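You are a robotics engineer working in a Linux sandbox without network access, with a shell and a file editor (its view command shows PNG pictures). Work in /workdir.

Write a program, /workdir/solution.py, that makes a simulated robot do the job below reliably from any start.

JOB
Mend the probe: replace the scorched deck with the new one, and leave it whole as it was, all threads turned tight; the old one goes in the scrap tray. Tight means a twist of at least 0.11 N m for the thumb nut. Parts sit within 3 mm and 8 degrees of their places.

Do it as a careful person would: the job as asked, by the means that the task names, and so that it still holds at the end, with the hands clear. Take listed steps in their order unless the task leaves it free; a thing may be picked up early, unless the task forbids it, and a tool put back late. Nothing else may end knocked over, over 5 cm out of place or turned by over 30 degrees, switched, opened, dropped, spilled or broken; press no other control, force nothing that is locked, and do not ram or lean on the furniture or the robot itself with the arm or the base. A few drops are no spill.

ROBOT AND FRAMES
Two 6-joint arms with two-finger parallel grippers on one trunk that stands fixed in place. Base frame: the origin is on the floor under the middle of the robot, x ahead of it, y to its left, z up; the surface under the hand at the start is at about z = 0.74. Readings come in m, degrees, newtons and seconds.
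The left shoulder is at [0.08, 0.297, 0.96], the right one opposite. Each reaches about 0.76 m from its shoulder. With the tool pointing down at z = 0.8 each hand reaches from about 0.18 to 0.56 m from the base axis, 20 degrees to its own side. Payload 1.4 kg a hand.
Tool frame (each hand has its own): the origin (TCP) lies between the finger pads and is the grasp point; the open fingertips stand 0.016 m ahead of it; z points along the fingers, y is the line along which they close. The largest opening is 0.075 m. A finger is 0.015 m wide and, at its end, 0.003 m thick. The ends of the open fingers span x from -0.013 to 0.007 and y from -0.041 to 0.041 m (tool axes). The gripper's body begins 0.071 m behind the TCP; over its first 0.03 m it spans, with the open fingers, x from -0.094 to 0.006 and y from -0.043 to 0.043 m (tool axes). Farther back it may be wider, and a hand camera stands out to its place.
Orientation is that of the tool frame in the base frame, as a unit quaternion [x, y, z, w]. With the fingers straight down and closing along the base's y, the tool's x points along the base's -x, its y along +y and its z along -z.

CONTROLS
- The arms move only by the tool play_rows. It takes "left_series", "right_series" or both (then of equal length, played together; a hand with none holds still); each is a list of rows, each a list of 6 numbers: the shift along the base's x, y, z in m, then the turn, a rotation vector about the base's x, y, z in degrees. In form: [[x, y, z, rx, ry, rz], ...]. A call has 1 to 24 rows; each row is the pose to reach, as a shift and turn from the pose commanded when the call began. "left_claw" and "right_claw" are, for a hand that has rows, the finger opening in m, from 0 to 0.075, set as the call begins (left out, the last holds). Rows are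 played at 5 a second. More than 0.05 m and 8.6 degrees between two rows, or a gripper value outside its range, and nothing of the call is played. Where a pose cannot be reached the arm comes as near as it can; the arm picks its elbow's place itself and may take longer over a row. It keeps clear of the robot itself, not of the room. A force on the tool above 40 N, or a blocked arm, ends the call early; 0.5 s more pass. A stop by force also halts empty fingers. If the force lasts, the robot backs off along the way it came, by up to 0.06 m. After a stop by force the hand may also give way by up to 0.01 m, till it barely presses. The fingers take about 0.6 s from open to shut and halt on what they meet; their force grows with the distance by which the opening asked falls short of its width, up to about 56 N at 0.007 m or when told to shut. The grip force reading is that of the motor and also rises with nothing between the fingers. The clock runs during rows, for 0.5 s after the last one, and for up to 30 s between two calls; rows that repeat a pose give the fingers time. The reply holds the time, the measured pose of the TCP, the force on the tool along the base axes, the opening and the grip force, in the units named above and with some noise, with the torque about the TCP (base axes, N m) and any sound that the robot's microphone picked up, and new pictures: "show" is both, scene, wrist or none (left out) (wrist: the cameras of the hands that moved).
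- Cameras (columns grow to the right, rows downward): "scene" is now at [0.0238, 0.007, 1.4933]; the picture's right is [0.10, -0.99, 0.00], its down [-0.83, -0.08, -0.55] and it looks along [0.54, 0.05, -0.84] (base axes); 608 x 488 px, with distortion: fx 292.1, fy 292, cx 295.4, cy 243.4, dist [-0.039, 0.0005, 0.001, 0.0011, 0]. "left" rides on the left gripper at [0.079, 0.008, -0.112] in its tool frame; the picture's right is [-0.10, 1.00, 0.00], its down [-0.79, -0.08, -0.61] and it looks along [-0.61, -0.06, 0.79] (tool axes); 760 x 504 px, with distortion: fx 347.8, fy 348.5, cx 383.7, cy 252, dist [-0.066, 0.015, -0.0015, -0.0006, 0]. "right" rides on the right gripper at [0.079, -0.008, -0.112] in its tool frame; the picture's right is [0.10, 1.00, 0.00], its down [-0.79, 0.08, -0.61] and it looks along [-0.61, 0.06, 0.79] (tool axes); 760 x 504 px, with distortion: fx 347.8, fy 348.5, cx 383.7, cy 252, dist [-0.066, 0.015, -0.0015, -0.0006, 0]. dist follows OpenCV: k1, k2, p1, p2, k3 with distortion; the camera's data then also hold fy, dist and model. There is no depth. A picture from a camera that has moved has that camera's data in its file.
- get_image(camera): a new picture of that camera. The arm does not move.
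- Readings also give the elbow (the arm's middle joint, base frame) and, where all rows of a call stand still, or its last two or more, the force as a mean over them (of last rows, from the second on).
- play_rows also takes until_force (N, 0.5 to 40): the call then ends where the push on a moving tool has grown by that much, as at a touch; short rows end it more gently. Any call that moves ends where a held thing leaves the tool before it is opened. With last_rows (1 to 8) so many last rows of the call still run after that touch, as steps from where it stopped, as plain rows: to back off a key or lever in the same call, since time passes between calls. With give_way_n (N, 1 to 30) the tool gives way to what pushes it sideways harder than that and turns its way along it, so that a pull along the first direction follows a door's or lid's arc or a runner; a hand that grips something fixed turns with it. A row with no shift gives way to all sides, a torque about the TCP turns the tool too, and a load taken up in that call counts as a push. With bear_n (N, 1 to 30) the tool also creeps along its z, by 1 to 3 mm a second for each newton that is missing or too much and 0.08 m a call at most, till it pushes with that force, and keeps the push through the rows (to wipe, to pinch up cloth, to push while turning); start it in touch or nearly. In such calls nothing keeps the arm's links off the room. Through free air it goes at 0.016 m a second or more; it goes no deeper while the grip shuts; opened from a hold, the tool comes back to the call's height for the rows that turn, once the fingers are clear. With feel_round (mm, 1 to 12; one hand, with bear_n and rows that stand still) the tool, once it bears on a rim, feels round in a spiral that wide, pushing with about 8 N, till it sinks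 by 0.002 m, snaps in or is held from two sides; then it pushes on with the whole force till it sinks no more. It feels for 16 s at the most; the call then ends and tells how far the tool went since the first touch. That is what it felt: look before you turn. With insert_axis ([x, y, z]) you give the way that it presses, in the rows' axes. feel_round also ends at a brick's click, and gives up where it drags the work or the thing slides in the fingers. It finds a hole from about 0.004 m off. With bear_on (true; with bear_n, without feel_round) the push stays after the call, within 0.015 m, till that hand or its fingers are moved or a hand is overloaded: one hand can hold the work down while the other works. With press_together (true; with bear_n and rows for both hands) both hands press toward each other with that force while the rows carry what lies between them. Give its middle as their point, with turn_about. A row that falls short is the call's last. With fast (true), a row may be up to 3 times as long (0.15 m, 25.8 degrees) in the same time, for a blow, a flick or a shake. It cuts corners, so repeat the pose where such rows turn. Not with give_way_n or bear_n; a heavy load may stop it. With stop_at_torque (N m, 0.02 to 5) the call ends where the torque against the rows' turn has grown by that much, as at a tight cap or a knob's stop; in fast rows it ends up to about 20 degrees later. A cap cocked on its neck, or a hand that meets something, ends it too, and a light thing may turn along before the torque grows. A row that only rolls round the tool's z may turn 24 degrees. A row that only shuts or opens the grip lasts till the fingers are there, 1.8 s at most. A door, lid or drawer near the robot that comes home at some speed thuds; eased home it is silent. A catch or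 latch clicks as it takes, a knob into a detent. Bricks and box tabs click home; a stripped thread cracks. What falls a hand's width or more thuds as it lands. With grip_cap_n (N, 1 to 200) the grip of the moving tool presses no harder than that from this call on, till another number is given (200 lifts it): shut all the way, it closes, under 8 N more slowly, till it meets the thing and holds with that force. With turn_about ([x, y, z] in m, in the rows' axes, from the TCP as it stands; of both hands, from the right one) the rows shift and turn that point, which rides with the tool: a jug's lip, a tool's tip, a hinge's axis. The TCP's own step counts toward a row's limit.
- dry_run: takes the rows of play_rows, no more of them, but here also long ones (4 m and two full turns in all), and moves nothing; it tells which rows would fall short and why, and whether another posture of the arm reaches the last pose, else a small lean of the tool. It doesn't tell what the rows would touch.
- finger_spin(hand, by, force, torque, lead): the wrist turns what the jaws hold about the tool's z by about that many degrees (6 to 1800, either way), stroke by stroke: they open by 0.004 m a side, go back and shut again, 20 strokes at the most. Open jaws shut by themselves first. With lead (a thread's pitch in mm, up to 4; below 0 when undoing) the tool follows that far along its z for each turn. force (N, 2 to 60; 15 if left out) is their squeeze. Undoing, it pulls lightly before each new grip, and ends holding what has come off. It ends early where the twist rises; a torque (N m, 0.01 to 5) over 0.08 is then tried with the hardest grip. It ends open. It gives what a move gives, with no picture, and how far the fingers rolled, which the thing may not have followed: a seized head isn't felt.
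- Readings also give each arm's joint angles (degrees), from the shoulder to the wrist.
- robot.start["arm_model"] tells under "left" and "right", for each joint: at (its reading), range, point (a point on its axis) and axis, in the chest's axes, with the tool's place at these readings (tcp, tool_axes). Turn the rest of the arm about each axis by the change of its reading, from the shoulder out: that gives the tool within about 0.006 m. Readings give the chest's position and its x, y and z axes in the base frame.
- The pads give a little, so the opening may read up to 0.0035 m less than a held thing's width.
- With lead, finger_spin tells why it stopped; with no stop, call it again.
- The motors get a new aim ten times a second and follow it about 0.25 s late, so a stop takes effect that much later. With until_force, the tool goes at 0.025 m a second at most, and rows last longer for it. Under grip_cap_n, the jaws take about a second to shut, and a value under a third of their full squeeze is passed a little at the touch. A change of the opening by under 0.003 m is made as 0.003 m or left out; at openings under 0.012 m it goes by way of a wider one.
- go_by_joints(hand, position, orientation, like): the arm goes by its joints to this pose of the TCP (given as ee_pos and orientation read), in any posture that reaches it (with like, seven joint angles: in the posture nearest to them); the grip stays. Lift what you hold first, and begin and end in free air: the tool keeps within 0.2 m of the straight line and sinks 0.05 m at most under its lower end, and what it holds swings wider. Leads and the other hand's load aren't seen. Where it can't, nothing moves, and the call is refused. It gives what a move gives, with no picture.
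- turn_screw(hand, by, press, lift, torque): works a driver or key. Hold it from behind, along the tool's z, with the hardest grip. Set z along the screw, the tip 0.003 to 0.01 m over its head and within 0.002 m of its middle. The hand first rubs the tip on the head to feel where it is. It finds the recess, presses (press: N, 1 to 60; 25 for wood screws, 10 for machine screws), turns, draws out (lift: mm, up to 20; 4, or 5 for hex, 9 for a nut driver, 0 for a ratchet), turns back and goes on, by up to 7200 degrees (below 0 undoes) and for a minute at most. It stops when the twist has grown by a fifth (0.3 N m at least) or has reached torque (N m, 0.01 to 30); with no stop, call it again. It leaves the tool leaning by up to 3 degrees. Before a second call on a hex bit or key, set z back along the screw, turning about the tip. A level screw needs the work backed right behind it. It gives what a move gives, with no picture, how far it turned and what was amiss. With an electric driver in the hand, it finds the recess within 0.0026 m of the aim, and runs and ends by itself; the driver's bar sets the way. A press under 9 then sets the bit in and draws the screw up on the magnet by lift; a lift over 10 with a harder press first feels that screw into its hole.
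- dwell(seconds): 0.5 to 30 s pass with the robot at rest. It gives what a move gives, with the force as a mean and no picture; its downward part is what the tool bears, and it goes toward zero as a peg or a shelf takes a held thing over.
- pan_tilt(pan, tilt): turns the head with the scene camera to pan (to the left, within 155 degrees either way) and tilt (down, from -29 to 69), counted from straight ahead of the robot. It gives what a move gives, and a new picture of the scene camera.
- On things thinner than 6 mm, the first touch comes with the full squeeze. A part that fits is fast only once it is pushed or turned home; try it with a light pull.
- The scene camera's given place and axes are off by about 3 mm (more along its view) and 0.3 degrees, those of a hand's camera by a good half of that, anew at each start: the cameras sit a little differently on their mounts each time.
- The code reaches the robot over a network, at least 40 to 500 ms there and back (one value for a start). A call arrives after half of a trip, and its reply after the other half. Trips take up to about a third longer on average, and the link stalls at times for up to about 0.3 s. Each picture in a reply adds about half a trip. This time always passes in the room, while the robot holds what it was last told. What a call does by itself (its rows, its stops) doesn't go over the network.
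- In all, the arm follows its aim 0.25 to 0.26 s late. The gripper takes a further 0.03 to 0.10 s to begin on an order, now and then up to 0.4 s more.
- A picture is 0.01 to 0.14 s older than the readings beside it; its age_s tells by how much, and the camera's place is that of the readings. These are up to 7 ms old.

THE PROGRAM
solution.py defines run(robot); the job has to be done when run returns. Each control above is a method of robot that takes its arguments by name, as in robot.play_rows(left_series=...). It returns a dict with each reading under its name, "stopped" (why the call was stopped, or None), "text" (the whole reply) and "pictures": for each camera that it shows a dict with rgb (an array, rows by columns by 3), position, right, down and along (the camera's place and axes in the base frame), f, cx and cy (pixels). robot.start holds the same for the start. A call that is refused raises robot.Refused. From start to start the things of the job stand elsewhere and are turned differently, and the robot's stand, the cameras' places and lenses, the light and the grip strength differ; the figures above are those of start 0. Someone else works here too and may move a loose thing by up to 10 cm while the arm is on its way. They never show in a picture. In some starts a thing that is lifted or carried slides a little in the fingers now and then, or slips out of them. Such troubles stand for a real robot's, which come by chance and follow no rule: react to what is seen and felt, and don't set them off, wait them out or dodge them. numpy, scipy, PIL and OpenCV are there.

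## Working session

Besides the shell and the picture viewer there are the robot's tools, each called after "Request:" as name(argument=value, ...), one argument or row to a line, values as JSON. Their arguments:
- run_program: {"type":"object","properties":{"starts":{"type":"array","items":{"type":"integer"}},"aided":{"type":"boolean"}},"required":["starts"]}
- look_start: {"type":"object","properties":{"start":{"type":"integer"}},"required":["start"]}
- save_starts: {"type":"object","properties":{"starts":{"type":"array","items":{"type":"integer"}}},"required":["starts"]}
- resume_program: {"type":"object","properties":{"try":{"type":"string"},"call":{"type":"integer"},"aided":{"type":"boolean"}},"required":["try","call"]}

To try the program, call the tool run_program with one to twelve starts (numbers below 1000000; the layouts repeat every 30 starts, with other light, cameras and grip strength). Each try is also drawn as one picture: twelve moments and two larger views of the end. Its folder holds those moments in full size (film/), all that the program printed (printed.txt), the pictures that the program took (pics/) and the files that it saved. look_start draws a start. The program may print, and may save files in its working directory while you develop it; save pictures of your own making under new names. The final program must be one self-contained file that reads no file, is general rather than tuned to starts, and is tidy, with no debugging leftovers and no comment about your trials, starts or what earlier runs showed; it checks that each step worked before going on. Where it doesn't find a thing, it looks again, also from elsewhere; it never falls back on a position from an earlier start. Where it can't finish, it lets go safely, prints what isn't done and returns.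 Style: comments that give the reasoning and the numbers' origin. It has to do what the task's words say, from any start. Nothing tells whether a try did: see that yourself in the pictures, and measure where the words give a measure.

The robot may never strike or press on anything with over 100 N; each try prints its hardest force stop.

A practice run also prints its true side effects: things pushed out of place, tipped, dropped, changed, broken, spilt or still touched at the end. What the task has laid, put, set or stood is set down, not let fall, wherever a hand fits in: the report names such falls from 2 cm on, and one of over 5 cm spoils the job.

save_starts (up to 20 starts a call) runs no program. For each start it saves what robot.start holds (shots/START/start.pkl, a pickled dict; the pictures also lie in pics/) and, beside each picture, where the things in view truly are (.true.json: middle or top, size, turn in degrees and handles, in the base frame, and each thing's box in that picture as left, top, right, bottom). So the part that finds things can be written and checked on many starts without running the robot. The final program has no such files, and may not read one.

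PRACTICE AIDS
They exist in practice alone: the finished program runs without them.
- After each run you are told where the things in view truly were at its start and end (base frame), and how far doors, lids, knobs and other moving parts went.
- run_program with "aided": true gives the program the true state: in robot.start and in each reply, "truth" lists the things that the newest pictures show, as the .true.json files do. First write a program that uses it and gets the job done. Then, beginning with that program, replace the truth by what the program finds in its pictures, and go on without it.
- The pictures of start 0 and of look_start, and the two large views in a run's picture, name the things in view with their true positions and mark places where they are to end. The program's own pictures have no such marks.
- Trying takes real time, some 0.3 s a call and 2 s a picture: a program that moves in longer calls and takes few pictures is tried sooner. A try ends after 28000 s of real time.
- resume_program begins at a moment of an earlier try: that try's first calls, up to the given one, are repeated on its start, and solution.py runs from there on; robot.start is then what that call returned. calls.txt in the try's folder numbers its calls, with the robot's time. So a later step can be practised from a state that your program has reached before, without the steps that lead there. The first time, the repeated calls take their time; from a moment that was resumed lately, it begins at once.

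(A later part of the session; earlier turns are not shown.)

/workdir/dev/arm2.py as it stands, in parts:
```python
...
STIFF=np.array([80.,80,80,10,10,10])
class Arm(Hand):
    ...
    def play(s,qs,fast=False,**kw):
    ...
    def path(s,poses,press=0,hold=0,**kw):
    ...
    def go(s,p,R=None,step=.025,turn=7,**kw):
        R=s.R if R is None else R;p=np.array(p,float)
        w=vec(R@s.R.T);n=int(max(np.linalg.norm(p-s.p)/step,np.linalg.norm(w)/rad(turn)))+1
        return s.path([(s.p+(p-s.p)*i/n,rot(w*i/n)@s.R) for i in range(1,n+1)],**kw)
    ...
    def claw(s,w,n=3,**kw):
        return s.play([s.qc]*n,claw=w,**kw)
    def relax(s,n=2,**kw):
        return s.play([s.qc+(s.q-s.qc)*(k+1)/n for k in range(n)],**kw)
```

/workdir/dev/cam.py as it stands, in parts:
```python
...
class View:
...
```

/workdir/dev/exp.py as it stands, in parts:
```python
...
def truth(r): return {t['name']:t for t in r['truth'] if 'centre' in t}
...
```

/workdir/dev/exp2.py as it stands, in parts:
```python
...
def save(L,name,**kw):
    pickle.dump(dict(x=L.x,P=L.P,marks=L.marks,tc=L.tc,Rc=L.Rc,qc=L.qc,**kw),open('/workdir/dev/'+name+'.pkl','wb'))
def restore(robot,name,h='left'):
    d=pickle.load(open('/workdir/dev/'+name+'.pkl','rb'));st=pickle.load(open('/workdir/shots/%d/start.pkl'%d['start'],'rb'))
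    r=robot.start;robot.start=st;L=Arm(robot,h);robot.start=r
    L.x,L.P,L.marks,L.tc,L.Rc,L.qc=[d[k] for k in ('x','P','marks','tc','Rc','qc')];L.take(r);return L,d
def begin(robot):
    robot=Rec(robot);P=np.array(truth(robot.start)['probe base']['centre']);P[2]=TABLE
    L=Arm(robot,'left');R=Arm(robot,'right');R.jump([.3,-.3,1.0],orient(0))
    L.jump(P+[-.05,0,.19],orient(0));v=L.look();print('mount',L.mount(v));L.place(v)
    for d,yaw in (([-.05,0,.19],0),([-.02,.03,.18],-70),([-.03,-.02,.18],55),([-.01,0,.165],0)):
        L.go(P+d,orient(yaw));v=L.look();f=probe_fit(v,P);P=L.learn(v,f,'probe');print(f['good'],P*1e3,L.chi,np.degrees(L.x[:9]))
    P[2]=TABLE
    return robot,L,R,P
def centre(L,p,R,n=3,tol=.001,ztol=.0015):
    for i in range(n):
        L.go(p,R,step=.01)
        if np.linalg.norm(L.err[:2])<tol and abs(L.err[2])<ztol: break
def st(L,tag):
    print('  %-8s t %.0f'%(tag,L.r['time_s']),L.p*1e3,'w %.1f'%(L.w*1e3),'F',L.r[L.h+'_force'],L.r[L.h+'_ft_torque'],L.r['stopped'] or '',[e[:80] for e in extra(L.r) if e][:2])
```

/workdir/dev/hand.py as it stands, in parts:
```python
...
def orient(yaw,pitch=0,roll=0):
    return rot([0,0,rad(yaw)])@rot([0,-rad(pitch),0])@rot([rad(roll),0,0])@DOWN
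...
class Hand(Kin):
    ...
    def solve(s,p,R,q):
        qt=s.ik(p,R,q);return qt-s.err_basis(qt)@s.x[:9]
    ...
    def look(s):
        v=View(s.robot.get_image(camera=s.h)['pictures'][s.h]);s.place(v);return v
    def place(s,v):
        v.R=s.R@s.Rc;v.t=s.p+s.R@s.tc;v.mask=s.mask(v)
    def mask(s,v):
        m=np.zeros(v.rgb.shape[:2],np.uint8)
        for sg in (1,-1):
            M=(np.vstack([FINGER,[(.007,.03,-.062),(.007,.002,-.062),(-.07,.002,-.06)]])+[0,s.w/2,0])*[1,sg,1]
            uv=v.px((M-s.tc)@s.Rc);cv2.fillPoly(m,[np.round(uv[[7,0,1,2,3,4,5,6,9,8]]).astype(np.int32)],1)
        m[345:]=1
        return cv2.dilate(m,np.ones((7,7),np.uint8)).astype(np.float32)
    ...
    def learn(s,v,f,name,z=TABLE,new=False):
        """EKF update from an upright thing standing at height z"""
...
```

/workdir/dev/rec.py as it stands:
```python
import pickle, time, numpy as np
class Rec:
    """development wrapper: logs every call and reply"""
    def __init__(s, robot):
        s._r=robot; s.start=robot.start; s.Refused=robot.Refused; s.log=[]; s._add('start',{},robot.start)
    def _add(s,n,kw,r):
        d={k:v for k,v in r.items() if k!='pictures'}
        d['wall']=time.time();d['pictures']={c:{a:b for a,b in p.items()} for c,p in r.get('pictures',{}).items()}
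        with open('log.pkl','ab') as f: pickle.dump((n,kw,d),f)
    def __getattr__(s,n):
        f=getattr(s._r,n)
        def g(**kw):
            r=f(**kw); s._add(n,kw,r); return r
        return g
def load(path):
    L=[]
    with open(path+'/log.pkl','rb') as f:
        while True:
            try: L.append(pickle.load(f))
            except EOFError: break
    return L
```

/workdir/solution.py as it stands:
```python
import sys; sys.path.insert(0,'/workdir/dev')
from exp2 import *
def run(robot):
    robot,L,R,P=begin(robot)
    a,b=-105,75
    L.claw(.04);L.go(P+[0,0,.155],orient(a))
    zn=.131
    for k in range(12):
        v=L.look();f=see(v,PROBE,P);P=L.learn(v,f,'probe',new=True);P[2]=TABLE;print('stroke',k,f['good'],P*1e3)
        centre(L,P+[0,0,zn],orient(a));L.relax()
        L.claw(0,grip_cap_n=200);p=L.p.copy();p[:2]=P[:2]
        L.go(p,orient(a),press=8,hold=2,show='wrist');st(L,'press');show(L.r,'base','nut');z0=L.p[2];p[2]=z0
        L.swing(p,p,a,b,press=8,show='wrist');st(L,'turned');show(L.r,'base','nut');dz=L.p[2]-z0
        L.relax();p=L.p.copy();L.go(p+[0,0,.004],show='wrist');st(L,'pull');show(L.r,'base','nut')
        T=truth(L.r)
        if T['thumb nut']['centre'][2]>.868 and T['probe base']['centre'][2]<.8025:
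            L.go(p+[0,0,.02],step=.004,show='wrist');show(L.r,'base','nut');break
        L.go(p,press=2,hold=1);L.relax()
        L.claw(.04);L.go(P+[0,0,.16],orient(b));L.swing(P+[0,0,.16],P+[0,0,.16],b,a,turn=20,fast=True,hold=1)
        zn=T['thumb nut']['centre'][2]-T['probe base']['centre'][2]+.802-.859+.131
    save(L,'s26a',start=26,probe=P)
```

Request:
run_program(
  starts=[26],
  aided=true,
)

```text
start 26: the program ran to its end; ended at 263 s after 180 calls; force stops 0; side effects: none; picture: runs/011_start26/film.png
truly, at the start (base frame, m): probe base middle [0.373, 0.215, 0.802], turned -48.0 degrees; new deck middle [0.322, 0.053, 0.749], turned -10.0 degrees; camera deck middle [0.373, 0.215, 0.797], turned -48.0 degrees; compass deck middle [0.373, 0.215, 0.815], turned -48.0 degrees; radio deck middle [0.373, 0.215, 0.833], turned -48.0 degrees; probe shell middle [0.373, 0.215, 0.806], turned -48.0 degrees; probe lid middle [0.373, 0.215, 0.847], turned -48.0 degrees; thumb nut middle [0.373, 0.215, 0.859], turned -48.0 degrees; scorched deck middle [0.373, 0.215, 0.779], turned -48.0 degrees; scrap tray top [0.55, 0.01, 0.744], turned -90.0 degrees; scrap tray middle [0.55, 0.01, 0.752], turned -90.0 degrees; main spar middle [0.54, 0.497, 0.759], turned 0.0 degrees; rear spar middle [0.54, 0.533, 0.758], turned 0.0 degrees; spar rest middle [0.54, 0.515, 0.747], turned 0.0 degrees; servo rib middle [0.468, 0.594, 0.761], turned -90.0 degrees
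truly, at the end (base frame, m): probe base middle [0.356, 0.219, 0.802], turned -42.0 degrees; new deck middle [0.322, 0.053, 0.749], turned -10.0 degrees; camera deck middle [0.356, 0.219, 0.797], turned -42.0 degrees; compass deck middle [0.356, 0.219, 0.815], turned -42.0 degrees; radio deck middle [0.356, 0.219, 0.833], turned -42.0 degrees; probe shell middle [0.357, 0.218, 0.806], turned -43.0 degrees; probe lid middle [0.356, 0.219, 0.847], turned -42.0 degrees; thumb nut middle [0.356, 0.219, 0.864], turned -49.0 degrees; scorched deck middle [0.356, 0.219, 0.779], turned -42.0 degrees; scrap tray top [0.55, 0.01, 0.744], turned -90.0 degrees; scrap tray middle [0.55, 0.01, 0.752], turned -90.0 degrees; main spar middle [0.54, 0.497, 0.759], turned 0.0 degrees; rear spar middle [0.54, 0.533, 0.758], turned 0.0 degrees; leaflet middle [0.737, 0.247, 0.873], turned -87.0 degrees; spar rest middle [0.54, 0.515, 0.747], turned 0.0 degrees
6, 0.0, -3.6] [-0.07, -0.04, 0.02]  []
     probe base [0.361, 0.218, 0.802] -44.0 0
     thumb nut [0.361, 0.218, 0.862] -49.0 0
stroke 8 0.7920792079207921 [360.12 212.46 740.  ]
  press    t 186 [359.14 211.85 873.35] w 22.5 F [1.5, -0.3, 7.6] [-0.01, -0.06, 0.03]  []
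     probe base [0.361, 0.218, 0.802] -44.0 0
     thumb nut [0.361, 0.218, 0.862] -49.0 0
  turned   t 192 [358.6  214.91 873.66] w 22.5 F [3.9, 0.9, 8.2] [0.02, 0.21, -0.05]  []
     probe base [0.361, 0.218, 0.802] -44.0 0
     thumb nut [0.361, 0.218, 0.862] 131.0 0
  pull     t 194 [356.48 214.55 874.79] w 22.5 F [-1.8, -0.1, -4.6] [-0.02, -0.05, -0.03]  []
     probe base [0.359, 0.218, 0.802] -44.0 0
     thumb nut [0.36, 0.218, 0.863] 131.0 0
stroke 9 0.785 [358.44 212.79 740.  ]
  press    t 208 [357.58 212.61 873.89] w 22.5 F [-0.3, 1.3, 7.0] [-0.03, -0.14, -0.05]  []
     probe base [0.359, 0.218, 0.802] -44.0 0
     thumb nut [0.359, 0.218, 0.863] 131.0 0
  turned   t 213 [356.69 214.99 873.69] w 22.5 F [-0.5, 0.7, 6.1] [-0.07, -0.03, -0.02]  []
     probe base [0.359, 0.218, 0.802] -43.0 0
     thumb nut [0.359, 0.218, 0.863] -49.0 0
  pull     t 215 [354.39 213.56 875.3 ] w 22.5 F [0.6, 0.2, -4.2] [-0.08, -0.09, -0.04]  []
     probe base [0.358, 0.219, 0.802] -43.0 0
     thumb nut [0.358, 0.218, 0.863] -49.0 0
stroke 10 0.75 [356.26 213.46 740.  ]
  press    t 227 [355.61 213.39 874.89] w 22.5 F [2.8, -0.1, 7.0] [0.01, -0.11, -0.02]  []
     probe base [0.357, 0.219, 0.802] -43.0 0
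     thumb nut [0.357, 0.219, 0.863] -49.0 0
  turned   t 233 [354.62 215.16 874.6 ] w 22.5 F [-0.1, 1.2, 7.6] [-0.06, -0.06, -0.02]  []
     probe base [0.357, 0.219, 0.802] -43.0 0
     thumb nut [0.357, 0.219, 0.863] 131.0 0
  pull     t 234 [353.15 214.1  875.94] w 22.5 F [-1.3, -0.2, -4.7] [-0.02, -0.05, -0.02]  []
     probe base [0.357, 0.219, 0.802] -43.0 0
     thumb nut [0.357, 0.219, 0.863] 131.0 0
stroke 11 0.7761194029850746 [355.72 213.46 740.  ]
  press    t 248 [354.56 213.56 873.05] w 22.5 F [1.5, 0.7, 6.2] [0.04, 0.18, -0.06]  []
     probe base [0.356, 0.219, 0.802] -43.0 0
     thumb nut [0.356, 0.219, 0.863] 131.0 0
  turned   t 254 [353.71 215.41 872.74] w 22.5 F [-1.2, 1.1, 6.6] [-0.14, 0.04, -0.07]  []
     probe base [0.356, 0.219, 0.802] -42.0 0
     thumb nut [0.356, 0.219, 0.864] -49.0 0
  pull     t 255 [352.52 215.32 874.22] w 22.5 F [-0.1, 0.0, -4.2] [-0.06, -0.05, -0.02]  []
     probe base [0.356, 0.219, 0.802] -42.0 0
     thumb nut [0.356, 0.219, 0.864] -49.0 0
```

```bash
cd /workdir && head -70 runs/011_start26/printed.txt | cut -c1-170; tail -3 runs/011_start26/calls.txt; python - <<'E'
import sys; sys.path.insert(0,'dev')
from rec import load
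L=load('runs/011_start26');print(L[-1][2]['wall']-L[0][2]['wall'])
import collections
d=collections.defaultdict(list)
for a,b in zip(L,L[1:]):
    if 'time_s' in b[2] and 'time_s' in a[2]: d[(b[0],len(b[1].get('left_series',[])),b[1].get('show'))].append((b[2]['wall']-a[2]['wall'],b[2]['time_s']-a[2]['time_s']))
import numpy as np
for k,v in d.items(): print(k,len(v),np.mean(v,0).round(2))
E
```

```text
mount (np.float64(1.0), array([ 0., -0., -0.]))
0.9365079365079365 [372.52 209.95 739.98] 1.0365283673231953 [-0.22 -0.16 -0.12  0.37 -1.25  0.01  0.01  0.01  0.01]
0.9543147208121827 [372.45 209.3  740.24] 0.4258644180993463 [-0.2  -0.13 -0.13  0.38 -1.43  0.18  0.    0.   -0.02]
0.9547738693467337 [371.38 210.79 739.87] 1.5094115032585946 [-0.33 -0.12 -0.06  0.33 -1.47  1.35  0.01  0.03  0.14]
0.919431279620853 [370.92 210.76 739.89] 0.5721873631099834 [-0.36 -0.22  0.04  0.32 -1.47  1.92  0.04 -0.01  0.02]
stroke 0 0.765 [371.97 209.84 740.  ]
  press    t 24 [370.86 210.   869.57] w 22.5 F [-3.9, 1.7, 6.0] [-0.04, -0.15, 0.04]  []
     probe base [0.373, 0.215, 0.802] -48.0 0
     thumb nut [0.373, 0.215, 0.859] -48.0 0
  turned   t 29 [370.12 211.55 869.61] w 22.5 F [0.8, 0.6, 8.6] [-0.01, -0.03, -0.07]  []
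     probe base [0.373, 0.215, 0.802] -47.0 0
     thumb nut [0.373, 0.215, 0.859] 132.0 0
  pull     t 31 [367.41 210.94 871.42] w 22.5 F [-2.0, 0.9, -4.5] [-0.05, -0.07, -0.02]  []
     probe base [0.37, 0.215, 0.802] -47.0 1
     thumb nut [0.37, 0.215, 0.86] 132.0 1
stroke 1 0.815 [368.49 210.13 740.  ]
  press    t 44 [367.91 209.43 870.09] w 22.3 F [0.9, 0.0, 8.9] [-0.07, -0.18, -0.03]  []
     probe base [0.37, 0.216, 0.802] -47.0 0
     thumb nut [0.37, 0.216, 0.859] 132.0 0
  turned   t 50 [366.65 212.36 869.94] w 22.3 F [-1.3, -0.1, 5.5] [-0.06, 0.14, -0.07]  []
     probe base [0.369, 0.216, 0.802] -47.0 0
     thumb nut [0.369, 0.216, 0.86] -48.0 0
  pull     t 52 [365.16 212.03 871.26] w 22.3 F [-0.8, 0.1, -3.6] [-0.03, -0.06, 0.02]  []
     probe base [0.368, 0.216, 0.802] -47.0 0
     thumb nut [0.368, 0.216, 0.86] -48.0 0
stroke 2 0.78 [367.06 210.61 740.  ]
  press    t 66 [366.33 210.45 871.15] w 22.3 F [-0.5, -0.3, 6.5] [-0.02, -0.16, 0.02]  []
     probe base [0.368, 0.216, 0.802] -47.0 0
     thumb nut [0.368, 0.216, 0.86] -48.0 0
  turned   t 71 [365.54 212.94 871.45] w 22.3 F [2.6, 1.2, 9.2] [-0.05, 0.23, -0.08]  []
     probe base [0.368, 0.216, 0.802] -46.0 0
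     thumb nut [0.368, 0.216, 0.86] 132.0 0
  pull     t 73 [363.85 212.01 872.42] w 22.3 F [-0.2, 1.2, -3.8] [-0.06, -0.08, 0.0]  []
     probe base [0.367, 0.216, 0.802] -46.0 0
     thumb nut [0.367, 0.216, 0.86] 132.0 0
stroke 3 0.7810945273631841 [366.31 211.06 740.  ]
  press    t 85 [365.02 210.56 870.6 ] w 22.3 F [0.4, 0.6, 6.7] [0.0, 0.16, 0.03]  []
     probe base [0.367, 0.216, 0.802] -46.0 0
     thumb nut [0.367, 0.216, 0.86] 132.0 0
  turned   t 90 [364.74 214.03 870.83] w 22.3 F [2.4, 0.0, 8.5] [0.06, 0.14, -0.04]  []
     probe base [0.367, 0.216, 0.802] -45.0 0
     thumb nut [0.367, 0.216, 0.86] -48.0 0
  pull     t 92 [363.36 211.74 871.99] w 22.3 F [-2.2, 0.5, -4.9] [-0.01, -0.02, 0.03]  []
     probe base [0.367, 0.216, 0.802] -45.0 0
     thumb nut [0.367, 0.216, 0.861] -48.0 0
stroke 4 0.785 [365.78 210.94 740.  ]
  press    t 106 [364.74 211.54 871.33] w 22.5 F [-0.6, -0.5, 4.9] [0.06, 0.12, -0.01]  []
     probe base [0.367, 0.216, 0.802] -45.0 0
     thumb nut [0.366, 0.216, 0.861] -48.0 0
  turned   t 112 [364.15 212.29 871.26] w 22.5 F [1.6, 0.2, 8.6] [0.05, 0.15, -0.03]  []
     probe base [0.367, 0.216, 0.802] -45.0 0
     thumb nut [0.366, 0.216, 0.861] 131.0 0
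  pull     t 114 [362.7  210.78 872.37] w 22.5 F [-0.8, 0.2, -4.3] [-0.06, -0.04, -0.01]  []
     probe base [0.366, 0.216, 0.802] -45.0 0
     thumb nut [0.366, 0.216, 0.861] 131.0 0
stroke 5 0.7810945273631841 [365.7  211.04 740.  ]
  press    t 126 [364.58 211.06 871.44] w 22.5 F [-0.9, 0.2, 6.3] [-0.03, -0.18, 0.01]  []
     probe base [0.366, 0.216, 0.802] -45.0 0
     thumb nut [0.366, 0.216, 0.861] 131.0 0
  turned   t 131 [363.77 213.42 871.46] w 22.3 F [0.3, 1.7, 8.2] [-0.07, -0.07, -0.07]  []
     probe base [0.366, 0.216, 0.802] -45.0 0
     thumb nut [0.366, 0.216, 0.861] -48.0 0
  pull     t 133 [361.6  213.2  872.85] w 22.3 F [-1.2, -0.6, -4.1] [-0.04, -0.05, -0.01]  []
     probe base [0.364, 0.217, 0.802] -45.0 0
     thumb nut [0.365, 0.217, 0.862] -48.0 0
stroke 6 0.7722772277227723 [363.19 211.94 740.  ]
  press    t 146 [362.68 212.34 872.65] w 22.5 F [-0.2, -0.2, 7.8] [-0.04, -0.17, -0.01]  []
     probe base [0.364, 0.217, 0.802] -45.0 0
     thumb nut [0.364, 0.217, 0.861] -48.0 0
  turned   t 152 [361.13 213.63 872.7 ] w 22.5 F [2.0, 1.3, 9.9] [-0.07, 0.04, -0.06]  []
178 258.8 s play_rows
179 259.8 s play_rows
180 262.6 s play_rows
642.1074771881104
('go_by_joints', 0, None) 2 [0.84 1.15]
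('play_rows', 16, None) 1 [2.31 3.9 ]
('play_rows', 2, None) 59 [2.45 1.04]
('play_rows', 3, None) 24 [2.95 1.39]
('play_rows', 3, 'wrist') 12 [4.82 1.2 ]
('play_rows', 24, 'wrist') 11 [20.95  5.49]
('play_rows', 1, 'wrist') 12 [3.52 0.78]
('play_rows', 11, None) 12 [1.93 2.8 ]
('play_rows', 1, None) 12 [0.7 0.8]
('play_rows', 23, 'wrist') 1 [24.38  5.4 ]
```

```bash
cd /workdir && python - <<'E'
import sys; sys.path.insert(0,'dev')
from rec import load
for r in ('005_start0','005_start1','006_start26','006_start28','010_start4','010_start9'):
    try:
        L=load('runs/'+r);print(r,L[0][2].get('wall'),L[-1][2].get('wall'),[l[2]['time_s'] for l in L if 'time_s' in l[2]][-1])
    except Exception as e: print(r,e)
E
stat -c '%n %w %y' runs/00[56]*/printed.txt runs/00[56]*/solution.py; nproc; ps aux --sort=-%cpu | head -5
```

```text
005_start0 None None 240.3
005_start1 None None 234.4
006_start26 None None 172.6
006_start28 None None 32.9
010_start4 1798592044.5936084 1798592135.6643093 123.8
010_start9 1798592043.065602 1798592125.9638236 111.2
runs/005_start0/printed.txt 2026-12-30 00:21:00.534727947 +0000 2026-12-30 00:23:34.297749617 +0000
runs/005_start1/printed.txt 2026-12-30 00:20:57.198736225 +0000 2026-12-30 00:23:31.677018112 +0000
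runs/006_start26/printed.txt 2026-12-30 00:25:14.281283170 +0000 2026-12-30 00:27:25.522142641 +0000
runs/006_start28/printed.txt 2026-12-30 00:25:14.180115598 +0000 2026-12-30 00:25:39.161043446 +0000
runs/005_start0/solution.py 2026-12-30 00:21:00.246736354 +0000 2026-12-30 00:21:00.253541126 +0000
runs/005_start1/solution.py 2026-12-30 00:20:56.926736214 +0000 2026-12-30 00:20:56.927985667 +0000
runs/006_start26/solution.py 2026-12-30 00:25:14.034747058 +0000 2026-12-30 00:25:14.041613769 +0000
runs/006_start28/solution.py 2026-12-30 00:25:13.930747054 +0000 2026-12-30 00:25:13.938312465 +0000
2
USER       PID %CPU %MEM    VSZ   RSS TTY      STAT START   TIME COMMAND
root         1  0.2  0.3  64740 12736 ?        S<Ll 00:04   0:11 /process_api --firecracker-init --addr 0.0.0.0:2024 --max-ws-buffer-size 32768 --block-local-connections --log-vsock-port 5002 --control-vsock-port 5001 --listen-vsock-port 2024 --tcp-readiness-only --auth-required
root       699  0.2  0.0      0     0 ?        I    00:09   0:09 [kdamond.0]
root      2035  0.0  0.0      0     0 ?        I    00:58   0:00 [kworker/1:2-cgroup_pidlist_destroy]
```

```bash
cd /workdir && cat >> dev/exp2.py <<'E'
def aims(L,poses,press,q=None):
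    """joint aims along poses with friction lead and a push"""
    q=L.q if q is None else q;Q=[q]
    for p,R in poses: q=L.solve(p,R,q);Q.append(q)
    n=len(poses);out=[]
    for i in range(1,n+1):
        ff=np.clip((Q[i]-Q[i-1])*n/rad(.3),-1,1)*PLAY;out.append(Q[i]+ff-L.fk(Q[i])[2][2]*press/STIFF)
    return out,Q[-1]
def stroke(L,p,a,b,press=8,n=9,**kw):
    q=L.solve(p,orient(a),L.q);first=q-L.fk(q)[2][2]*press/STIFF
    qs,qe=aims(L,[(p,orient(a+(b-a)*i/n)) for i in range(1,n+1)],press,q)
    return L.play([L.qc,L.q,first]+qs+[qs[-1],qe],fast=True,claw=0.,**kw)
def back(L,p,b,a,n=9,**kw):
    qs,qe=aims(L,[(p+UP*.003*min(1,(n-i)/2),orient(b+(a-b)*i/n)) for i in range(1,n+1)],0)
    r=L.play([L.qc,L.qc]+qs,fast=True,claw=.042,**kw);L.err=p-L.p;return r
E
cat > solution.py <<'E'
import sys; sys.path.insert(0,'/workdir/dev')
from exp2 import *
def run(robot):
    robot,L,R,P=begin(robot)
    L.go(P+[0,0,.16],orient(0));head=np.degrees(L.q[0]);a,b=head-108,head+108
    L.claw(.042);L.go(P+[0,0,.16],orient(a));v=L.look();f=see(v,PROBE,P);P=L.learn(v,f,'probe');P[2]=TABLE
    centre(L,P+[0,0,.131],orient(a));corr=np.zeros(3);print(np.degrees(L.q))
    for k in range(30):
        zn=min(.131+k*.00048,.143)
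        p=P+[0,0,zn];p[2]=L.p[2]
        stroke(L,p,a,b);st(L,'turned');T=truth(L.r)
        back(L,P+[0,0,zn]+corr,b,a,show='wrist');e=P+[0,0,zn]-L.p;corr+=.5*e
        v=View(L.r['pictures']['left']);L.place(v);f=see(v,PROBE,P);P=L.learn(v,f,'probe',new=True);P[2]=TABLE
        T=truth(L.r);print(k,'err',e*1e3,L.aerr if hasattr(L,'aerr') else '','good %.2f'%f['good'],P*1e3,[(T[n]['centre'],T[n]['yaw'],T[n]['tilt']) for n in ('probe base','thumb nut') if n in T])
        save(L,'s26b_%d'%k,start=26,probe=P,calls=len(robot.log))
        if 'thumb nut' not in T or T['thumb nut']['tilt']>5 or T['probe base']['tilt']>5: break
E
```

```text
(no output)
```

Request:
run_program(
  starts=[26],
  aided=true,
)

```text
start 26: the program ran to its end; ended at 224 s after 76 calls; force stops 0; side effects: none; picture: runs/012_start26/film.png
truly, at the start (base frame, m): probe base middle [0.373, 0.215, 0.802], turned -48.0 degrees; new deck middle [0.322, 0.053, 0.749], turned -10.0 degrees; camera deck middle [0.373, 0.215, 0.797], turned -48.0 degrees; compass deck middle [0.373, 0.215, 0.815], turned -48.0 degrees; radio deck middle [0.373, 0.215, 0.833], turned -48.0 degrees; probe shell middle [0.373, 0.215, 0.806], turned -48.0 degrees; probe lid middle [0.373, 0.215, 0.847], turned -48.0 degrees; thumb nut middle [0.373, 0.215, 0.859], turned -48.0 degrees; scorched deck middle [0.373, 0.215, 0.779], turned -48.0 degrees; scrap tray top [0.55, 0.01, 0.744], turned -90.0 degrees; scrap tray middle [0.55, 0.01, 0.752], turned -90.0 degrees; main spar middle [0.54, 0.497, 0.759], turned 0.0 degrees; rear spar middle [0.54, 0.533, 0.758], turned 0.0 degrees; spar rest middle [0.54, 0.515, 0.747], turned 0.0 degrees; servo rib middle [0.468, 0.594, 0.761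], turned -90.0 degrees
truly, at the end (base frame, m): probe base middle [0.37, 0.214, 0.802], turned -43.0 degrees; new deck middle [0.322, 0.053, 0.749], turned -10.0 degrees; camera deck middle [0.369, 0.213, 0.797], turned -44.0 degrees; compass deck middle [0.369, 0.213, 0.815], turned -44.0 degrees; radio deck middle [0.369, 0.213, 0.833], turned -44.0 degrees; probe shell middle [0.369, 0.213, 0.806], turned -43.0 degrees; probe lid middle [0.369, 0.213, 0.847], turned -43.0 degrees; thumb nut middle [0.37, 0.214, 0.864], turned -134.0 degrees; scorched deck middle [0.369, 0.213, 0.779], turned -44.0 degrees; scrap tray top [0.55, 0.01, 0.744], turned -90.0 degrees; scrap tray middle [0.55, 0.01, 0.752], turned -90.0 degrees; main spar middle [0.54, 0.497, 0.759], turned 0.0 degrees; leaflet middle [0.737, 0.247, 0.873], turned -87.0 degrees; spar rest middle [0.54, 0.515, 0.747], turned 0.0 degrees
4 -0.07] good 0.77 [368.95 208.57 740.  ] [([0.37, 0.214, 0.802], -44.0, 0), ([0.371, 0.214, 0.864], 11.0, 0)]
  turned   t 160 [365.04 207.65 879.21] w 22.3 F [0.8, 1.8, -1.5] [0.01, -0.07, -0.04]  []
20 err [-0.01 -0.25 -0.43] [-0.08 -0.44 -0.07] good 0.75 [368.47 208.46 740.  ] [([0.37, 0.214, 0.802], -44.0, 0), ([0.371, 0.214, 0.864], -147.0, 0)]
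  turned   t 166 [364.73 208.05 880.41] w 22.5 F [1.0, 0.7, -0.2] [0.05, -0.05, -0.04]  []
21 err [1.31 1.41 0.59] [-0.08 -0.44 -0.07] good 0.78 [368.66 208.23 740.  ] [([0.37, 0.214, 0.802], -44.0, 0), ([0.371, 0.214, 0.864], 55.0, 0)]
  turned   t 173 [364.87 208.49 879.52] w 22.3 F [3.0, 1.0, 1.9] [0.03, 0.02, -0.01]  []
22 err [-0.41 -0.79 -0.55] [-0.08 -0.44 -0.07] good 0.76 [368.48 208.24 740.  ] [([0.37, 0.214, 0.802], -44.0, 0), ([0.37, 0.214, 0.864], -104.0, 0)]
  turned   t 180 [364.77 205.85 881.84] w 22.3 F [-0.1, 0.4, -0.1] [0.0, -0.06, -0.01]  []
23 err [ 0.04 -0.17  0.12] [-0.08 -0.44 -0.07] good 0.76 [368.48 208.22 740.  ] [([0.37, 0.214, 0.802], -44.0, 0), ([0.37, 0.214, 0.864], 94.0, 0)]
  turned   t 186 [364.78 207.3  881.6 ] w 22.6 F [2.1, -0.8, 0.3] [0.03, -0.02, 0.0]  []
24 err [ 0.16 -0.1  -0.19] [-0.08 -0.44 -0.07] good 0.75 [368.16 208.48 740.  ] [([0.37, 0.214, 0.802], -44.0, 0), ([0.37, 0.214, 0.864], -63.0, 0)]
  turned   t 194 [364.08 207.04 882.57] w 22.3 F [-0.3, 1.0, -0.4] [-0.02, -0.06, 0.03]  []
25 err [-1.46 -0.24 -0.32] [-0.08 -0.44 -0.07] good 0.76 [368.69 208.05 740.  ] [([0.37, 0.214, 0.802], -44.0, 0), ([0.37, 0.214, 0.864], 139.0, 0)]
  turned   t 200 [364.45 207.13 883.13] w 22.6 F [0.5, 1.4, 0.5] [0.05, -0.03, 0.02]  []
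26 err [0.94 0.13 0.18] [-0.08 -0.44 -0.07] good 0.77 [367.77 208.43 740.  ] [([0.37, 0.214, 0.802], -44.0, 0), ([0.37, 0.214, 0.864], -18.0, 0)]
  turned   t 207 [363.95 206.23 882.67] w 22.3 F [2.1, 0.3, 0.9] [0.06, 0.03, -0.05]  []
27 err [-1.29  0.4  -0.61] [-0.08 -0.44 -0.07] good 0.76 [368.46 207.55 740.  ] [([0.37, 0.214, 0.802], -44.0, 0), ([0.37, 0.214, 0.864], -178.0, 0)]
  turned   t 214 [364.22 206.55 883.29] w 22.6 F [0.7, 1.3, -0.3] [0.05, -0.02, 0.01]  []
28 err [ 0.33 -0.14  0.31] [-0.08 -0.44 -0.07] good 0.76 [368.05 208.44 740.  ] [([0.37, 0.214, 0.802], -44.0, 0), ([0.37, 0.214, 0.864], 21.0, 0)]
  turned   t 221 [365.28 208.34 881.56] w 22.3 F [2.6, 0.5, -0.3] [-0.05, 0.01, -0.02]  []
29 err [-0.56 -0.49 -0.03] [-0.08 -0.44 -0.07] good 0.77 [368.1  208.04 740.  ] [([0.37, 0.214, 0.802], -43.0, 0), ([0.37, 0.214, 0.864], -134.0, 0)]
```

```bash
cd /workdir; d=$(ls -d runs/*|tail -1); echo $d; cut -c1-200 $d/printed.txt | head -50
```

```text
runs/012_start26
mount (np.float64(1.0), array([ 0., -0., -0.]))
0.9365079365079365 [372.48 209.89 739.99] 1.097012325870414 [-0.22 -0.16 -0.12  0.36 -1.29  0.01  0.01  0.01  0.01]
0.9543147208121827 [372.51 208.86 740.38] 0.8919648345969177 [-0.15 -0.12 -0.14  0.42 -1.47  0.34 -0.01 -0.01 -0.06]
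0.9597989949748744 [371.2 210.7 739.9] 1.8920672831808247 [-0.32 -0.12 -0.06  0.35 -1.52  1.64  0.    0.02  0.12]
0.9178743961352657 [370.29 210.31 739.81] 1.009901795550286 [-0.38 -0.23  0.06  0.34 -1.51  1.68  0.04 -0.02 -0.01]
[ 23.82  19.24 107.72  53.3   91.42 -72.13]
  turned   t 24 [365.77 209.09 869.8 ] w 22.6 F [-1.2, 2.4, -0.8] [0.03, -0.05, -0.04]  []
0 err [-0.07 -0.96  0.63] [-0.08 -0.44 -0.07] good 0.78 [370.62 209.77 740.  ] [([0.372, 0.215, 0.802], -47.0, 0), ([0.372, 0.215, 0.859], 155.0, 0)]
  turned   t 31 [366.7  208.73 870.71] w 22.5 F [2.9, 1.1, 0.8] [-0.03, 0.07, -0.04]  []
1 err [-0.09  0.41  0.69] [-0.08 -0.44 -0.07] good 0.75 [370.82 209.34 740.  ] [([0.372, 0.215, 0.802], -46.0, 0), ([0.372, 0.215, 0.86], -2.0, 0)]
  turned   t 38 [366.14 208.5  870.89] w 22.6 F [-0.5, 1.8, 0.2] [0.03, 0.01, -0.04]  []
2 err [-0.12 -0.96  0.03] [-0.08 -0.44 -0.07] good 0.77 [370.46 209.23 740.  ] [([0.372, 0.215, 0.802], -46.0, 0), ([0.372, 0.215, 0.86], -158.0, 0)]
  turned   t 44 [365.7  207.8  871.97] w 22.3 F [1.0, 1.4, -0.1] [0.03, 0.03, -0.02]  []
3 err [-0.31  0.16 -0.63] [-0.08 -0.44 -0.07] good 0.77 [370.83 208.88 740.  ] [([0.372, 0.215, 0.802], -46.0, 0), ([0.372, 0.215, 0.861], 45.0, 0)]
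  turned   t 51 [365.7  208.08 872.91] w 22.6 F [-0.1, 1.9, 0.6] [0.02, 0.04, 0.01]  []
4 err [ 0.52 -0.35 -0.36] [-0.08 -0.44 -0.07] good 0.77 [370.33 208.8  740.  ] [([0.372, 0.215, 0.802], -46.0, 0), ([0.372, 0.215, 0.861], -112.0, 0)]
  turned   t 58 [365.97 208.14 873.38] w 22.3 F [-1.0, 0.5, -0.1] [0.0, 0.03, -0.04]  []
5 err [-0.81  0.69 -0.15] [-0.08 -0.44 -0.07] good 0.76 [370.59 208.58 740.  ] [([0.372, 0.214, 0.802], -46.0, 0), ([0.372, 0.214, 0.862], 92.0, 0)]
  turned   t 65 [365.79 208.25 873.61] w 22.6 F [2.0, 1.2, -0.1] [0.09, 0.02, -0.09]  []
6 err [ 0.85 -0.93  0.26] [-0.08 -0.44 -0.07] good 0.75 [370.17 208.53 740.  ] [([0.371, 0.214, 0.802], -46.0, 0), ([0.371, 0.214, 0.862], -65.0, 0)]
  turned   t 72 [365.49 207.37 873.82] w 22.3 F [-0.9, -0.1, 0.2] [0.02, -0.01, -0.03]  []
7 err [-0.91 -0.28  0.28] [-0.08 -0.44 -0.07] good 0.76 [369.39 209.   740.  ] [([0.371, 0.214, 0.802], -45.0, 0), ([0.371, 0.214, 0.863], 138.0, 0)]
  turned   t 79 [364.87 208.13 873.01] w 22.6 F [-0.1, 1.6, -0.1] [0.04, -0.01, -0.01]  []
8 err [-0.36  1.28 -0.28] [-0.08 -0.44 -0.07] good 0.77 [369.59 208.12 740.  ] [([0.371, 0.214, 0.802], -45.0, 0), ([0.371, 0.214, 0.863], -18.0, 0)]
  turned   t 86 [364.85 207.32 875.27] w 22.3 F [0.5, 0.7, 0.0] [0.1, 0.05, 0.05]  []
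9 err [ 0.41 -0.43 -0.4 ] [-0.08 -0.44 -0.07] good 0.76 [369.48 208.39 740.  ] [([0.371, 0.214, 0.802], -45.0, 0), ([0.371, 0.214, 0.863], -175.0, 0)]
  turned   t 92 [365.88 206.81 875.57] w 22.5 F [2.0, 0.8, 0.2] [0.04, 0.03, 0.01]  []
10 err [-0.28  0.34 -0.28] [-0.08 -0.44 -0.07] good 0.77 [369.22 208.18 740.  ] [([0.371, 0.214, 0.802], -45.0, 0), ([0.371, 0.214, 0.864], 25.0, 0)]
  turned   t 99 [365.15 207.1  875.83] w 22.3 F [0.2, 0.9, -0.4] [0.03, -0.03, 0.0]  []
11 err [ 0.49 -0.79  0.4 ] [-0.08 -0.44 -0.07] good 0.80 [368.88 208.6  740.  ] [([0.371, 0.214, 0.802], -45.0, 0), ([0.371, 0.214, 0.864], -136.0, 0)]
  turned   t 106 [364.75 207.6  875.83] w 22.6 F [1.6, 0.6, 0.1] [0.06, 0.01, 0.01]  []
12 err [0.33 0.21 0.33] [-0.08 -0.44 -0.07] good 0.81 [369.05 208.41 740.  ] [([0.371, 0.214, 0.802], -45.0, 0), ([0.371, 0.214, 0.864], 63.0, 0)]
  turned   t 112 [365.05 206.69 876.33] w 22.5 F [0.9, 0.0, 0.6] [0.0, -0.01, 0.04]  []
13 err [-0.38 -0.47  0.24] [-0.08 -0.44 -0.07] good 0.77 [369.27 208.16 740.  ] [([0.371, 0.214, 0.802], -45.0, 0), ([0.371, 0.214, 0.864], -98.0, 0)]
  turned   t 119 [364.93 206.54 876.24] w 22.6 F [-0.3, 0.5, -0.1] [0.03, -0.06, -0.02]  []
14 err [ 0.2  -0.19 -0.09] [-0.08 -0.44 -0.07] good 0.80 [368.81 208.39 740.  ] [([0.371, 0.214, 0.802], -45.0, 0), ([0.371, 0.214, 0.864], 97.0, 0)]
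  turned   t 126 [364.44 207.27 877.85] w 22.5 F [1.9, 1.1, -0.3] [0.01, -0.02, -0.01]  []
15 err [0.15 0.25 0.5 ] [-0.08 -0.44 -0.07] good 0.79 [368.81 208.21 740.  ] [([0.371, 0.214, 0.802], -44.0, 0), ([0.371, 0.214, 0.864], -62.0, 0)]
  turned   t 133 [365.37 207.17 877.69] w 22.3 F [0.4, 1.2, -0.5] [0.01, 0.02, 0.01]  []
16 err [-0.75 -0.12 -0.6 ] [-0.08 -0.44 -0.07] good 0.76 [368.84 208.14 740.  ] [([0.371, 0.214, 0.802], -44.0, 0), ([0.371, 0.214, 0.864], 140.0, 0)]
  turned   t 139 [364.74 207.31 879.05] w 22.6 F [1.2, 1.4, 0.1] [-0.02, 0.01, 0.04]  []
17 err [-0.09  0.63  0.66] [-0.08 -0.44 -0.07] good 0.76 [369.03 208.33 740.  ] [([0.37, 0.214, 0.802], -44.0, 0), ([0.371, 0.214, 0.864], -21.0, 0)]
  turned   t 146 [364.66 207.31 877.49] w 22.3 F [-0.3, 1.7, 0.9] [0.0, -0.03, -0.04]  []
18 err [ 0.15 -0.78  0.03] [-0.08 -0.44 -0.07] good 0.77 [368.63 208.24 740.  ] [([0.37, 0.214, 0.802], -44.0, 0), ([0.371, 0.214, 0.864], 174.0, 0)]
  turned   t 153 [364.72 206.28 879.79] w 22.6 F [0.4, 1.2, -0.7] [-0.02, -0.07, 0.02]  []
19 err [ 0.64 -0.51 -0.04] [-0.08 -0.44 -0.07] good 0.77 [368.95 208.57 740.  ] [([0.37, 0.214, 0.802], -44.0, 0), ([0.371, 0.214, 0.864], 11.0, 0)]
  turned   t 160 [365.04 207.65 879.21] w 22.3 F [0.8, 1.8, -1.5] [0.01, -0.07, -0.04]  []
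20 err [-0.01 -0.25 -0.43] [-0.08 -0.44 -0.07] good 0.75 [368.47 208.46 740.  ] [([0.37, 0.214, 0.802], -44.0, 0), ([0.371, 0.214, 0.864], -147.0, 0)]
  turned   t 166 [364.73 208.05 880.41] w 22.5 F [1.0, 0.7, -0.2] [0.05, -0.05, -0.04]  []
21 err [1.31 1.41 0.59] [-0.08 -0.44 -0.07] good 0.78 [368.66 208.23 740.  ] [([0.37, 0.214, 0.802], -44.0, 0), ([0.371, 0.214, 0.864], 55.0, 0)]
```

```bash
cd /workdir && sed -n 38,46p runs/012_start26/calls.txt && cat >> dev/exp2.py <<'E'
BASE=dict(solids=[(0,0,.029,0,.03)],edges=[('ring',0,0,.029,0,0,DARK),('side',0,0,.029,0,.03,DARK)])
def where(r,*names):
    T=truth(r);return [(n.split()[-1] if 'deck' not in n else n.split()[0],T[n]['centre'],T[n]['yaw'],T[n]['tilt']) for n in names if n in T]
def snap(L,tag):
    v=L.look();keep(L,v,tag);return v
def keep(L,v,tag):
    with open('views.pkl','ab') as f: pickle.dump(dict(tag=tag,v=dict(rgb=v.rgb,K=v.K,dist=v.dist,R=v.R,t=v.t,mask=v.mask.astype(np.uint8)),p=L.p,R=L.R,w=L.w,q=L.q,tc=L.tc,Rc=L.Rc,truth=truth(L.r) if 'truth' in L.r else None),f)
def views(run):
    out=[]
    with open('/workdir/runs/'+run+'/views.pkl','rb') as f:
        while True:
            try: d=pickle.load(f)
            except EOFError: return out
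            v=View.__new__(View);v.__dict__.update(d['v']);v.img=v.rgb.astype(np.float32);v.mask=v.mask.astype(np.float32);d['v']=v;out.append(d)
E
cat > solution.py <<'E'
import sys; sys.path.insert(0,'/workdir/dev')
from exp2 import *
def run(robot):
    robot=Rec(robot);L,d=restore(robot,'s26b_12');P=d['probe']
    def pic(tag):
        L.r=dict(L.r);r=robot.get_image(camera='left');L.r['truth']=r['truth'];v=View(r['pictures']['left']);L.place(v);keep(L,v,tag);return v
    L.go(P+[0,0,.17]);L.claw(.075);L.go(P+[0,0,.17],orient(0));v=pic('probe');P=L.learn(v,see(v,PROBE,P),'probe',new=True);P[2]=TABLE
    jobs=[('thumb nut',.117,.012,0,0,(.26,.33),30,.024),('probe lid',.102,.0175,0,0,(.26,.42),30,.058),('probe shell',.030,.066,0,0,(.27,.14),15,.058),
      ('radio deck',.084,.016,-12,0,(.34,.39),30,.05),('compass deck',.066,.016,-12,0,(.42,.36),30,.05),('camera deck',.048,.016,-12,0,(.25,.24),30,.05),('scorched deck',.030,.0185,-12,0,(.33,.30),30,.05)]
    for name,z0,up,pitch,yaw,spot,cap,dia in jobs:
        R=orient(yaw,pitch);dx=np.array([np.tan(rad(-pitch))*.011,0,0])
        g=P+[0,0,z0+up]+dx
        L.go(np.r_[g[:2],TABLE+.165],R,claw=min(dia+.02,.075));pic('over '+name)
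        L.go(g+[0,0,.02],R);v=pic('near '+name);centre(L,g,R);st(L,'at');print(name,'err',L.err*1e3);pic('at '+name)
        L.relax();L.claw(0,n=6,grip_cap_n=cap);st(L,'shut');pic('shut '+name);print(where(L.r,'probe base',name));h=L.p[2]-(TABLE+z0)
        p=L.p.copy();p[:2]=g[:2];top=TABLE+.124+h
        L.go(np.r_[p[:2],top-.005],R,step=.008);st(L,'up');pic('top '+name);print(where(L.r,'probe base',name))
        L.go(np.r_[p[:2],top+.008],R,step=.008);pic('off '+name)
        L.go(np.r_[p[:2],top+.035],R,step=.012);pic('above '+name);print(where(L.r,'probe base',name))
        s=np.r_[spot,0.]
        if name=='scorched deck': break
        L.go(np.r_[spot,top+.02],R,step=.04);L.go(s+[0,0,TABLE+h+.02],R,step=.03);pic('carry '+name)
        L.go(s+[0,0,TABLE+h-.002],R,step=.005,hold=1);st(L,'down');L.relax();L.claw(min(dia+.02,.075));pic('put '+name);print(where(L.r,name))
        L.go(s+[0,0,TABLE+h+.03],R);pic('left '+name);L.go(s+[0,0,TABLE+.165],R,step=.04)
        save(L,'s26c_'+name.split()[0]+name.split()[1],start=26,probe=P)
    save(L,'s26c',start=26,probe=P,h=h)
E
```

```text
38 95.2 s play_rows
39 98.9 s play_rows
40 102.0 s play_rows
41 105.6 s play_rows
42 108.7 s play_rows
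43 112.3 s play_rows
44 115.4 s play_rows
45 119.2 s play_rows
46 122.2 s play_rows
```

Request:
resume_program(
  try="012_start26",
  call=42,
  aided=true,
)

```text
start 26: the program ran to its end; ended at 271 s after 174 calls; force stops 0; side effects: probe burnt is still touched; picture: runs/013_start26/film.png
truly, at the start (base frame, m): probe base middle [0.373, 0.215, 0.802], turned -48.0 degrees; new deck middle [0.322, 0.053, 0.749], turned -10.0 degrees; camera deck middle [0.373, 0.215, 0.797], turned -48.0 degrees; compass deck middle [0.373, 0.215, 0.815], turned -48.0 degrees; radio deck middle [0.373, 0.215, 0.833], turned -48.0 degrees; probe shell middle [0.373, 0.215, 0.806], turned -48.0 degrees; probe lid middle [0.373, 0.215, 0.847], turned -48.0 degrees; thumb nut middle [0.373, 0.215, 0.859], turned -48.0 degrees; scorched deck middle [0.373, 0.215, 0.779], turned -48.0 degrees; scrap tray top [0.55, 0.01, 0.744], turned -90.0 degrees; scrap tray middle [0.55, 0.01, 0.752], turned -90.0 degrees; main spar middle [0.54, 0.497, 0.759], turned 0.0 degrees; rear spar middle [0.54, 0.533, 0.758], turned 0.0 degrees; spar rest middle [0.54, 0.515, 0.747], turned 0.0 degrees; servo rib middle [0.468, 0.594, 0.761], turned -90.0 degrees
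truly, at the end (base frame, m): probe base middle [0.37, 0.215, 0.802], turned -45.0 degrees; new deck middle [0.322, 0.053, 0.749], turned -10.0 degrees; camera deck middle [0.247, 0.243, 0.749], turned -46.0 degrees; compass deck middle [0.419, 0.362, 0.749], turned -47.0 degrees; radio deck middle [0.338, 0.393, 0.749], turned -45.0 degrees; probe shell middle [0.271, 0.144, 0.776], turned -45.0 degrees; probe lid middle [0.262, 0.423, 0.745], turned -45.0 degrees; thumb nut middle [0.262, 0.334, 0.747], turned 64.0 degrees; scorched deck middle [0.371, 0.216, 0.906], turned -45.0 degrees; scrap tray top [0.55, 0.01, 0.744], turned -90.0 degrees; scrap tray middle [0.55, 0.01, 0.752], turned -90.0 degrees; main spar middle [0.54, 0.497, 0.759], turned 0.0 degrees; leaflet middle [0.737, 0.247, 0.873], turned -87.0 degrees; rear spar middle [0.54, 0.533, 0.758], turned 0.0 degrees; spar rest middle [0.54, 0.515, 0.747], turned 0.0 degrees; servo rib middle [0.468, 0.594, 0.761], turned -90.0 degrees
('base', [0.371, 0.214, 0.802], -45.0, 0), ('radio', [0.37, 0.214, 0.833], -45.0, 0)]
  up       t 193 [371.31 210.85 872.52] w 49.0 F [0.0, -0.8, -2.8] [-0.02, -0.05, 0.0]  []
[('base', [0.371, 0.214, 0.802], -45.0, 0), ('radio', [0.37, 0.214, 0.864], -45.0, 0)]
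[('base', [0.371, 0.214, 0.802], -45.0, 0), ('radio', [0.37, 0.214, 0.905], -45.0, 0)]
  down     t 201 [338.83 389.94 758.04] w 49.0 F [0.4, -0.2, 3.4] [0.02, -0.05, -0.01]  []
[('radio', [0.338, 0.393, 0.749], -45.0, 0)]
  at       t 212 [371.37 211.66 821.78] w 70.1 F [-1.4, 1.0, -0.7] [-0.01, -0.07, 0.01]  []
compass deck err [ 0.45 -0.64  0.22]
  shut     t 216 [371.56 212.03 821.64] w 49.0 F [1.2, 0.2, 0.7] [0.03, 0.01, -0.02]  []
[('base', [0.371, 0.215, 0.802], -45.0, 0), ('compass', [0.371, 0.215, 0.816], -46.0, 1)]
  up       t 218 [371.55 210.75 872.99] w 49.0 F [-1.2, -0.3, -1.9] [-0.05, -0.06, -0.04]  []
[('base', [0.371, 0.214, 0.802], -45.0, 0), ('compass', [0.371, 0.215, 0.867], -46.0, 1)]
[('base', [0.371, 0.214, 0.802], -45.0, 0), ('compass', [0.37, 0.215, 0.905], -46.0, 0)]
  down     t 225 [420.6  360.15 757.38] w 49.0 F [1.1, -0.6, 5.8] [0.11, -0.09, 0.02]  []
[('compass', [0.419, 0.362, 0.749], -47.0, 0)]
  at       t 237 [370.71 211.49 803.39] w 70.1 F [-0.2, 0.4, -0.3] [0.01, 0.01, 0.02]  []
camera deck err [ 1.1  -0.47  0.61]
  shut     t 241 [370.41 210.53 803.69] w 49.0 F [-0.7, -0.4, 0.8] [0.0, 0.04, -0.01]  []
[('base', [0.371, 0.214, 0.802], -45.0, 0), ('camera', [0.371, 0.215, 0.798], -46.0, 1)]
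  up       t 243 [371.09 211.02 871.08] w 49.0 F [-0.7, 0.7, -1.1] [-0.02, -0.01, 0.02]  []
[('base', [0.371, 0.214, 0.802], -45.0, 0), ('camera', [0.371, 0.215, 0.865], -46.0, 1)]
[('base', [0.371, 0.214, 0.802], -45.0, 0), ('camera', [0.371, 0.216, 0.906], -46.0, 1)]
  down     t 251 [246.57 240.19 758.15] w 49.0 F [-0.9, 0.5, 6.3] [0.05, -0.08, -0.05]  []
[('camera', [0.247, 0.243, 0.749], -46.0, 0)]
  at       t 262 [371.15 211.57 789.45] w 70.1 F [-1.5, 0.0, 0.2] [-0.03, 0.01, -0.02]  []
scorched deck err [ 0.67 -0.55 -0.95]
  shut     t 265 [371.28 212.1  789.68] w 48.8 F [0.7, -1.0, 0.1] [-0.04, 0.03, 0.02]  []
[('base', [0.371, 0.215, 0.802], -45.0, 0), ('scorched', [0.371, 0.215, 0.779], -45.0, 0)]
  up       t 268 [371.53 211.06 876.38] w 48.8 F [-1.8, -0.9, -1.3] [-0.03, -0.03, 0.03]  []
[('base', [0.371, 0.215, 0.802], -45.0, 0), ('scorched', [0.37, 0.215, 0.866], -45.0, 0)]
[('base', [0.37, 0.215, 0.802], -45.0, 0), ('scorched', [0.371, 0.216, 0.906], -45.0, 0)]
```

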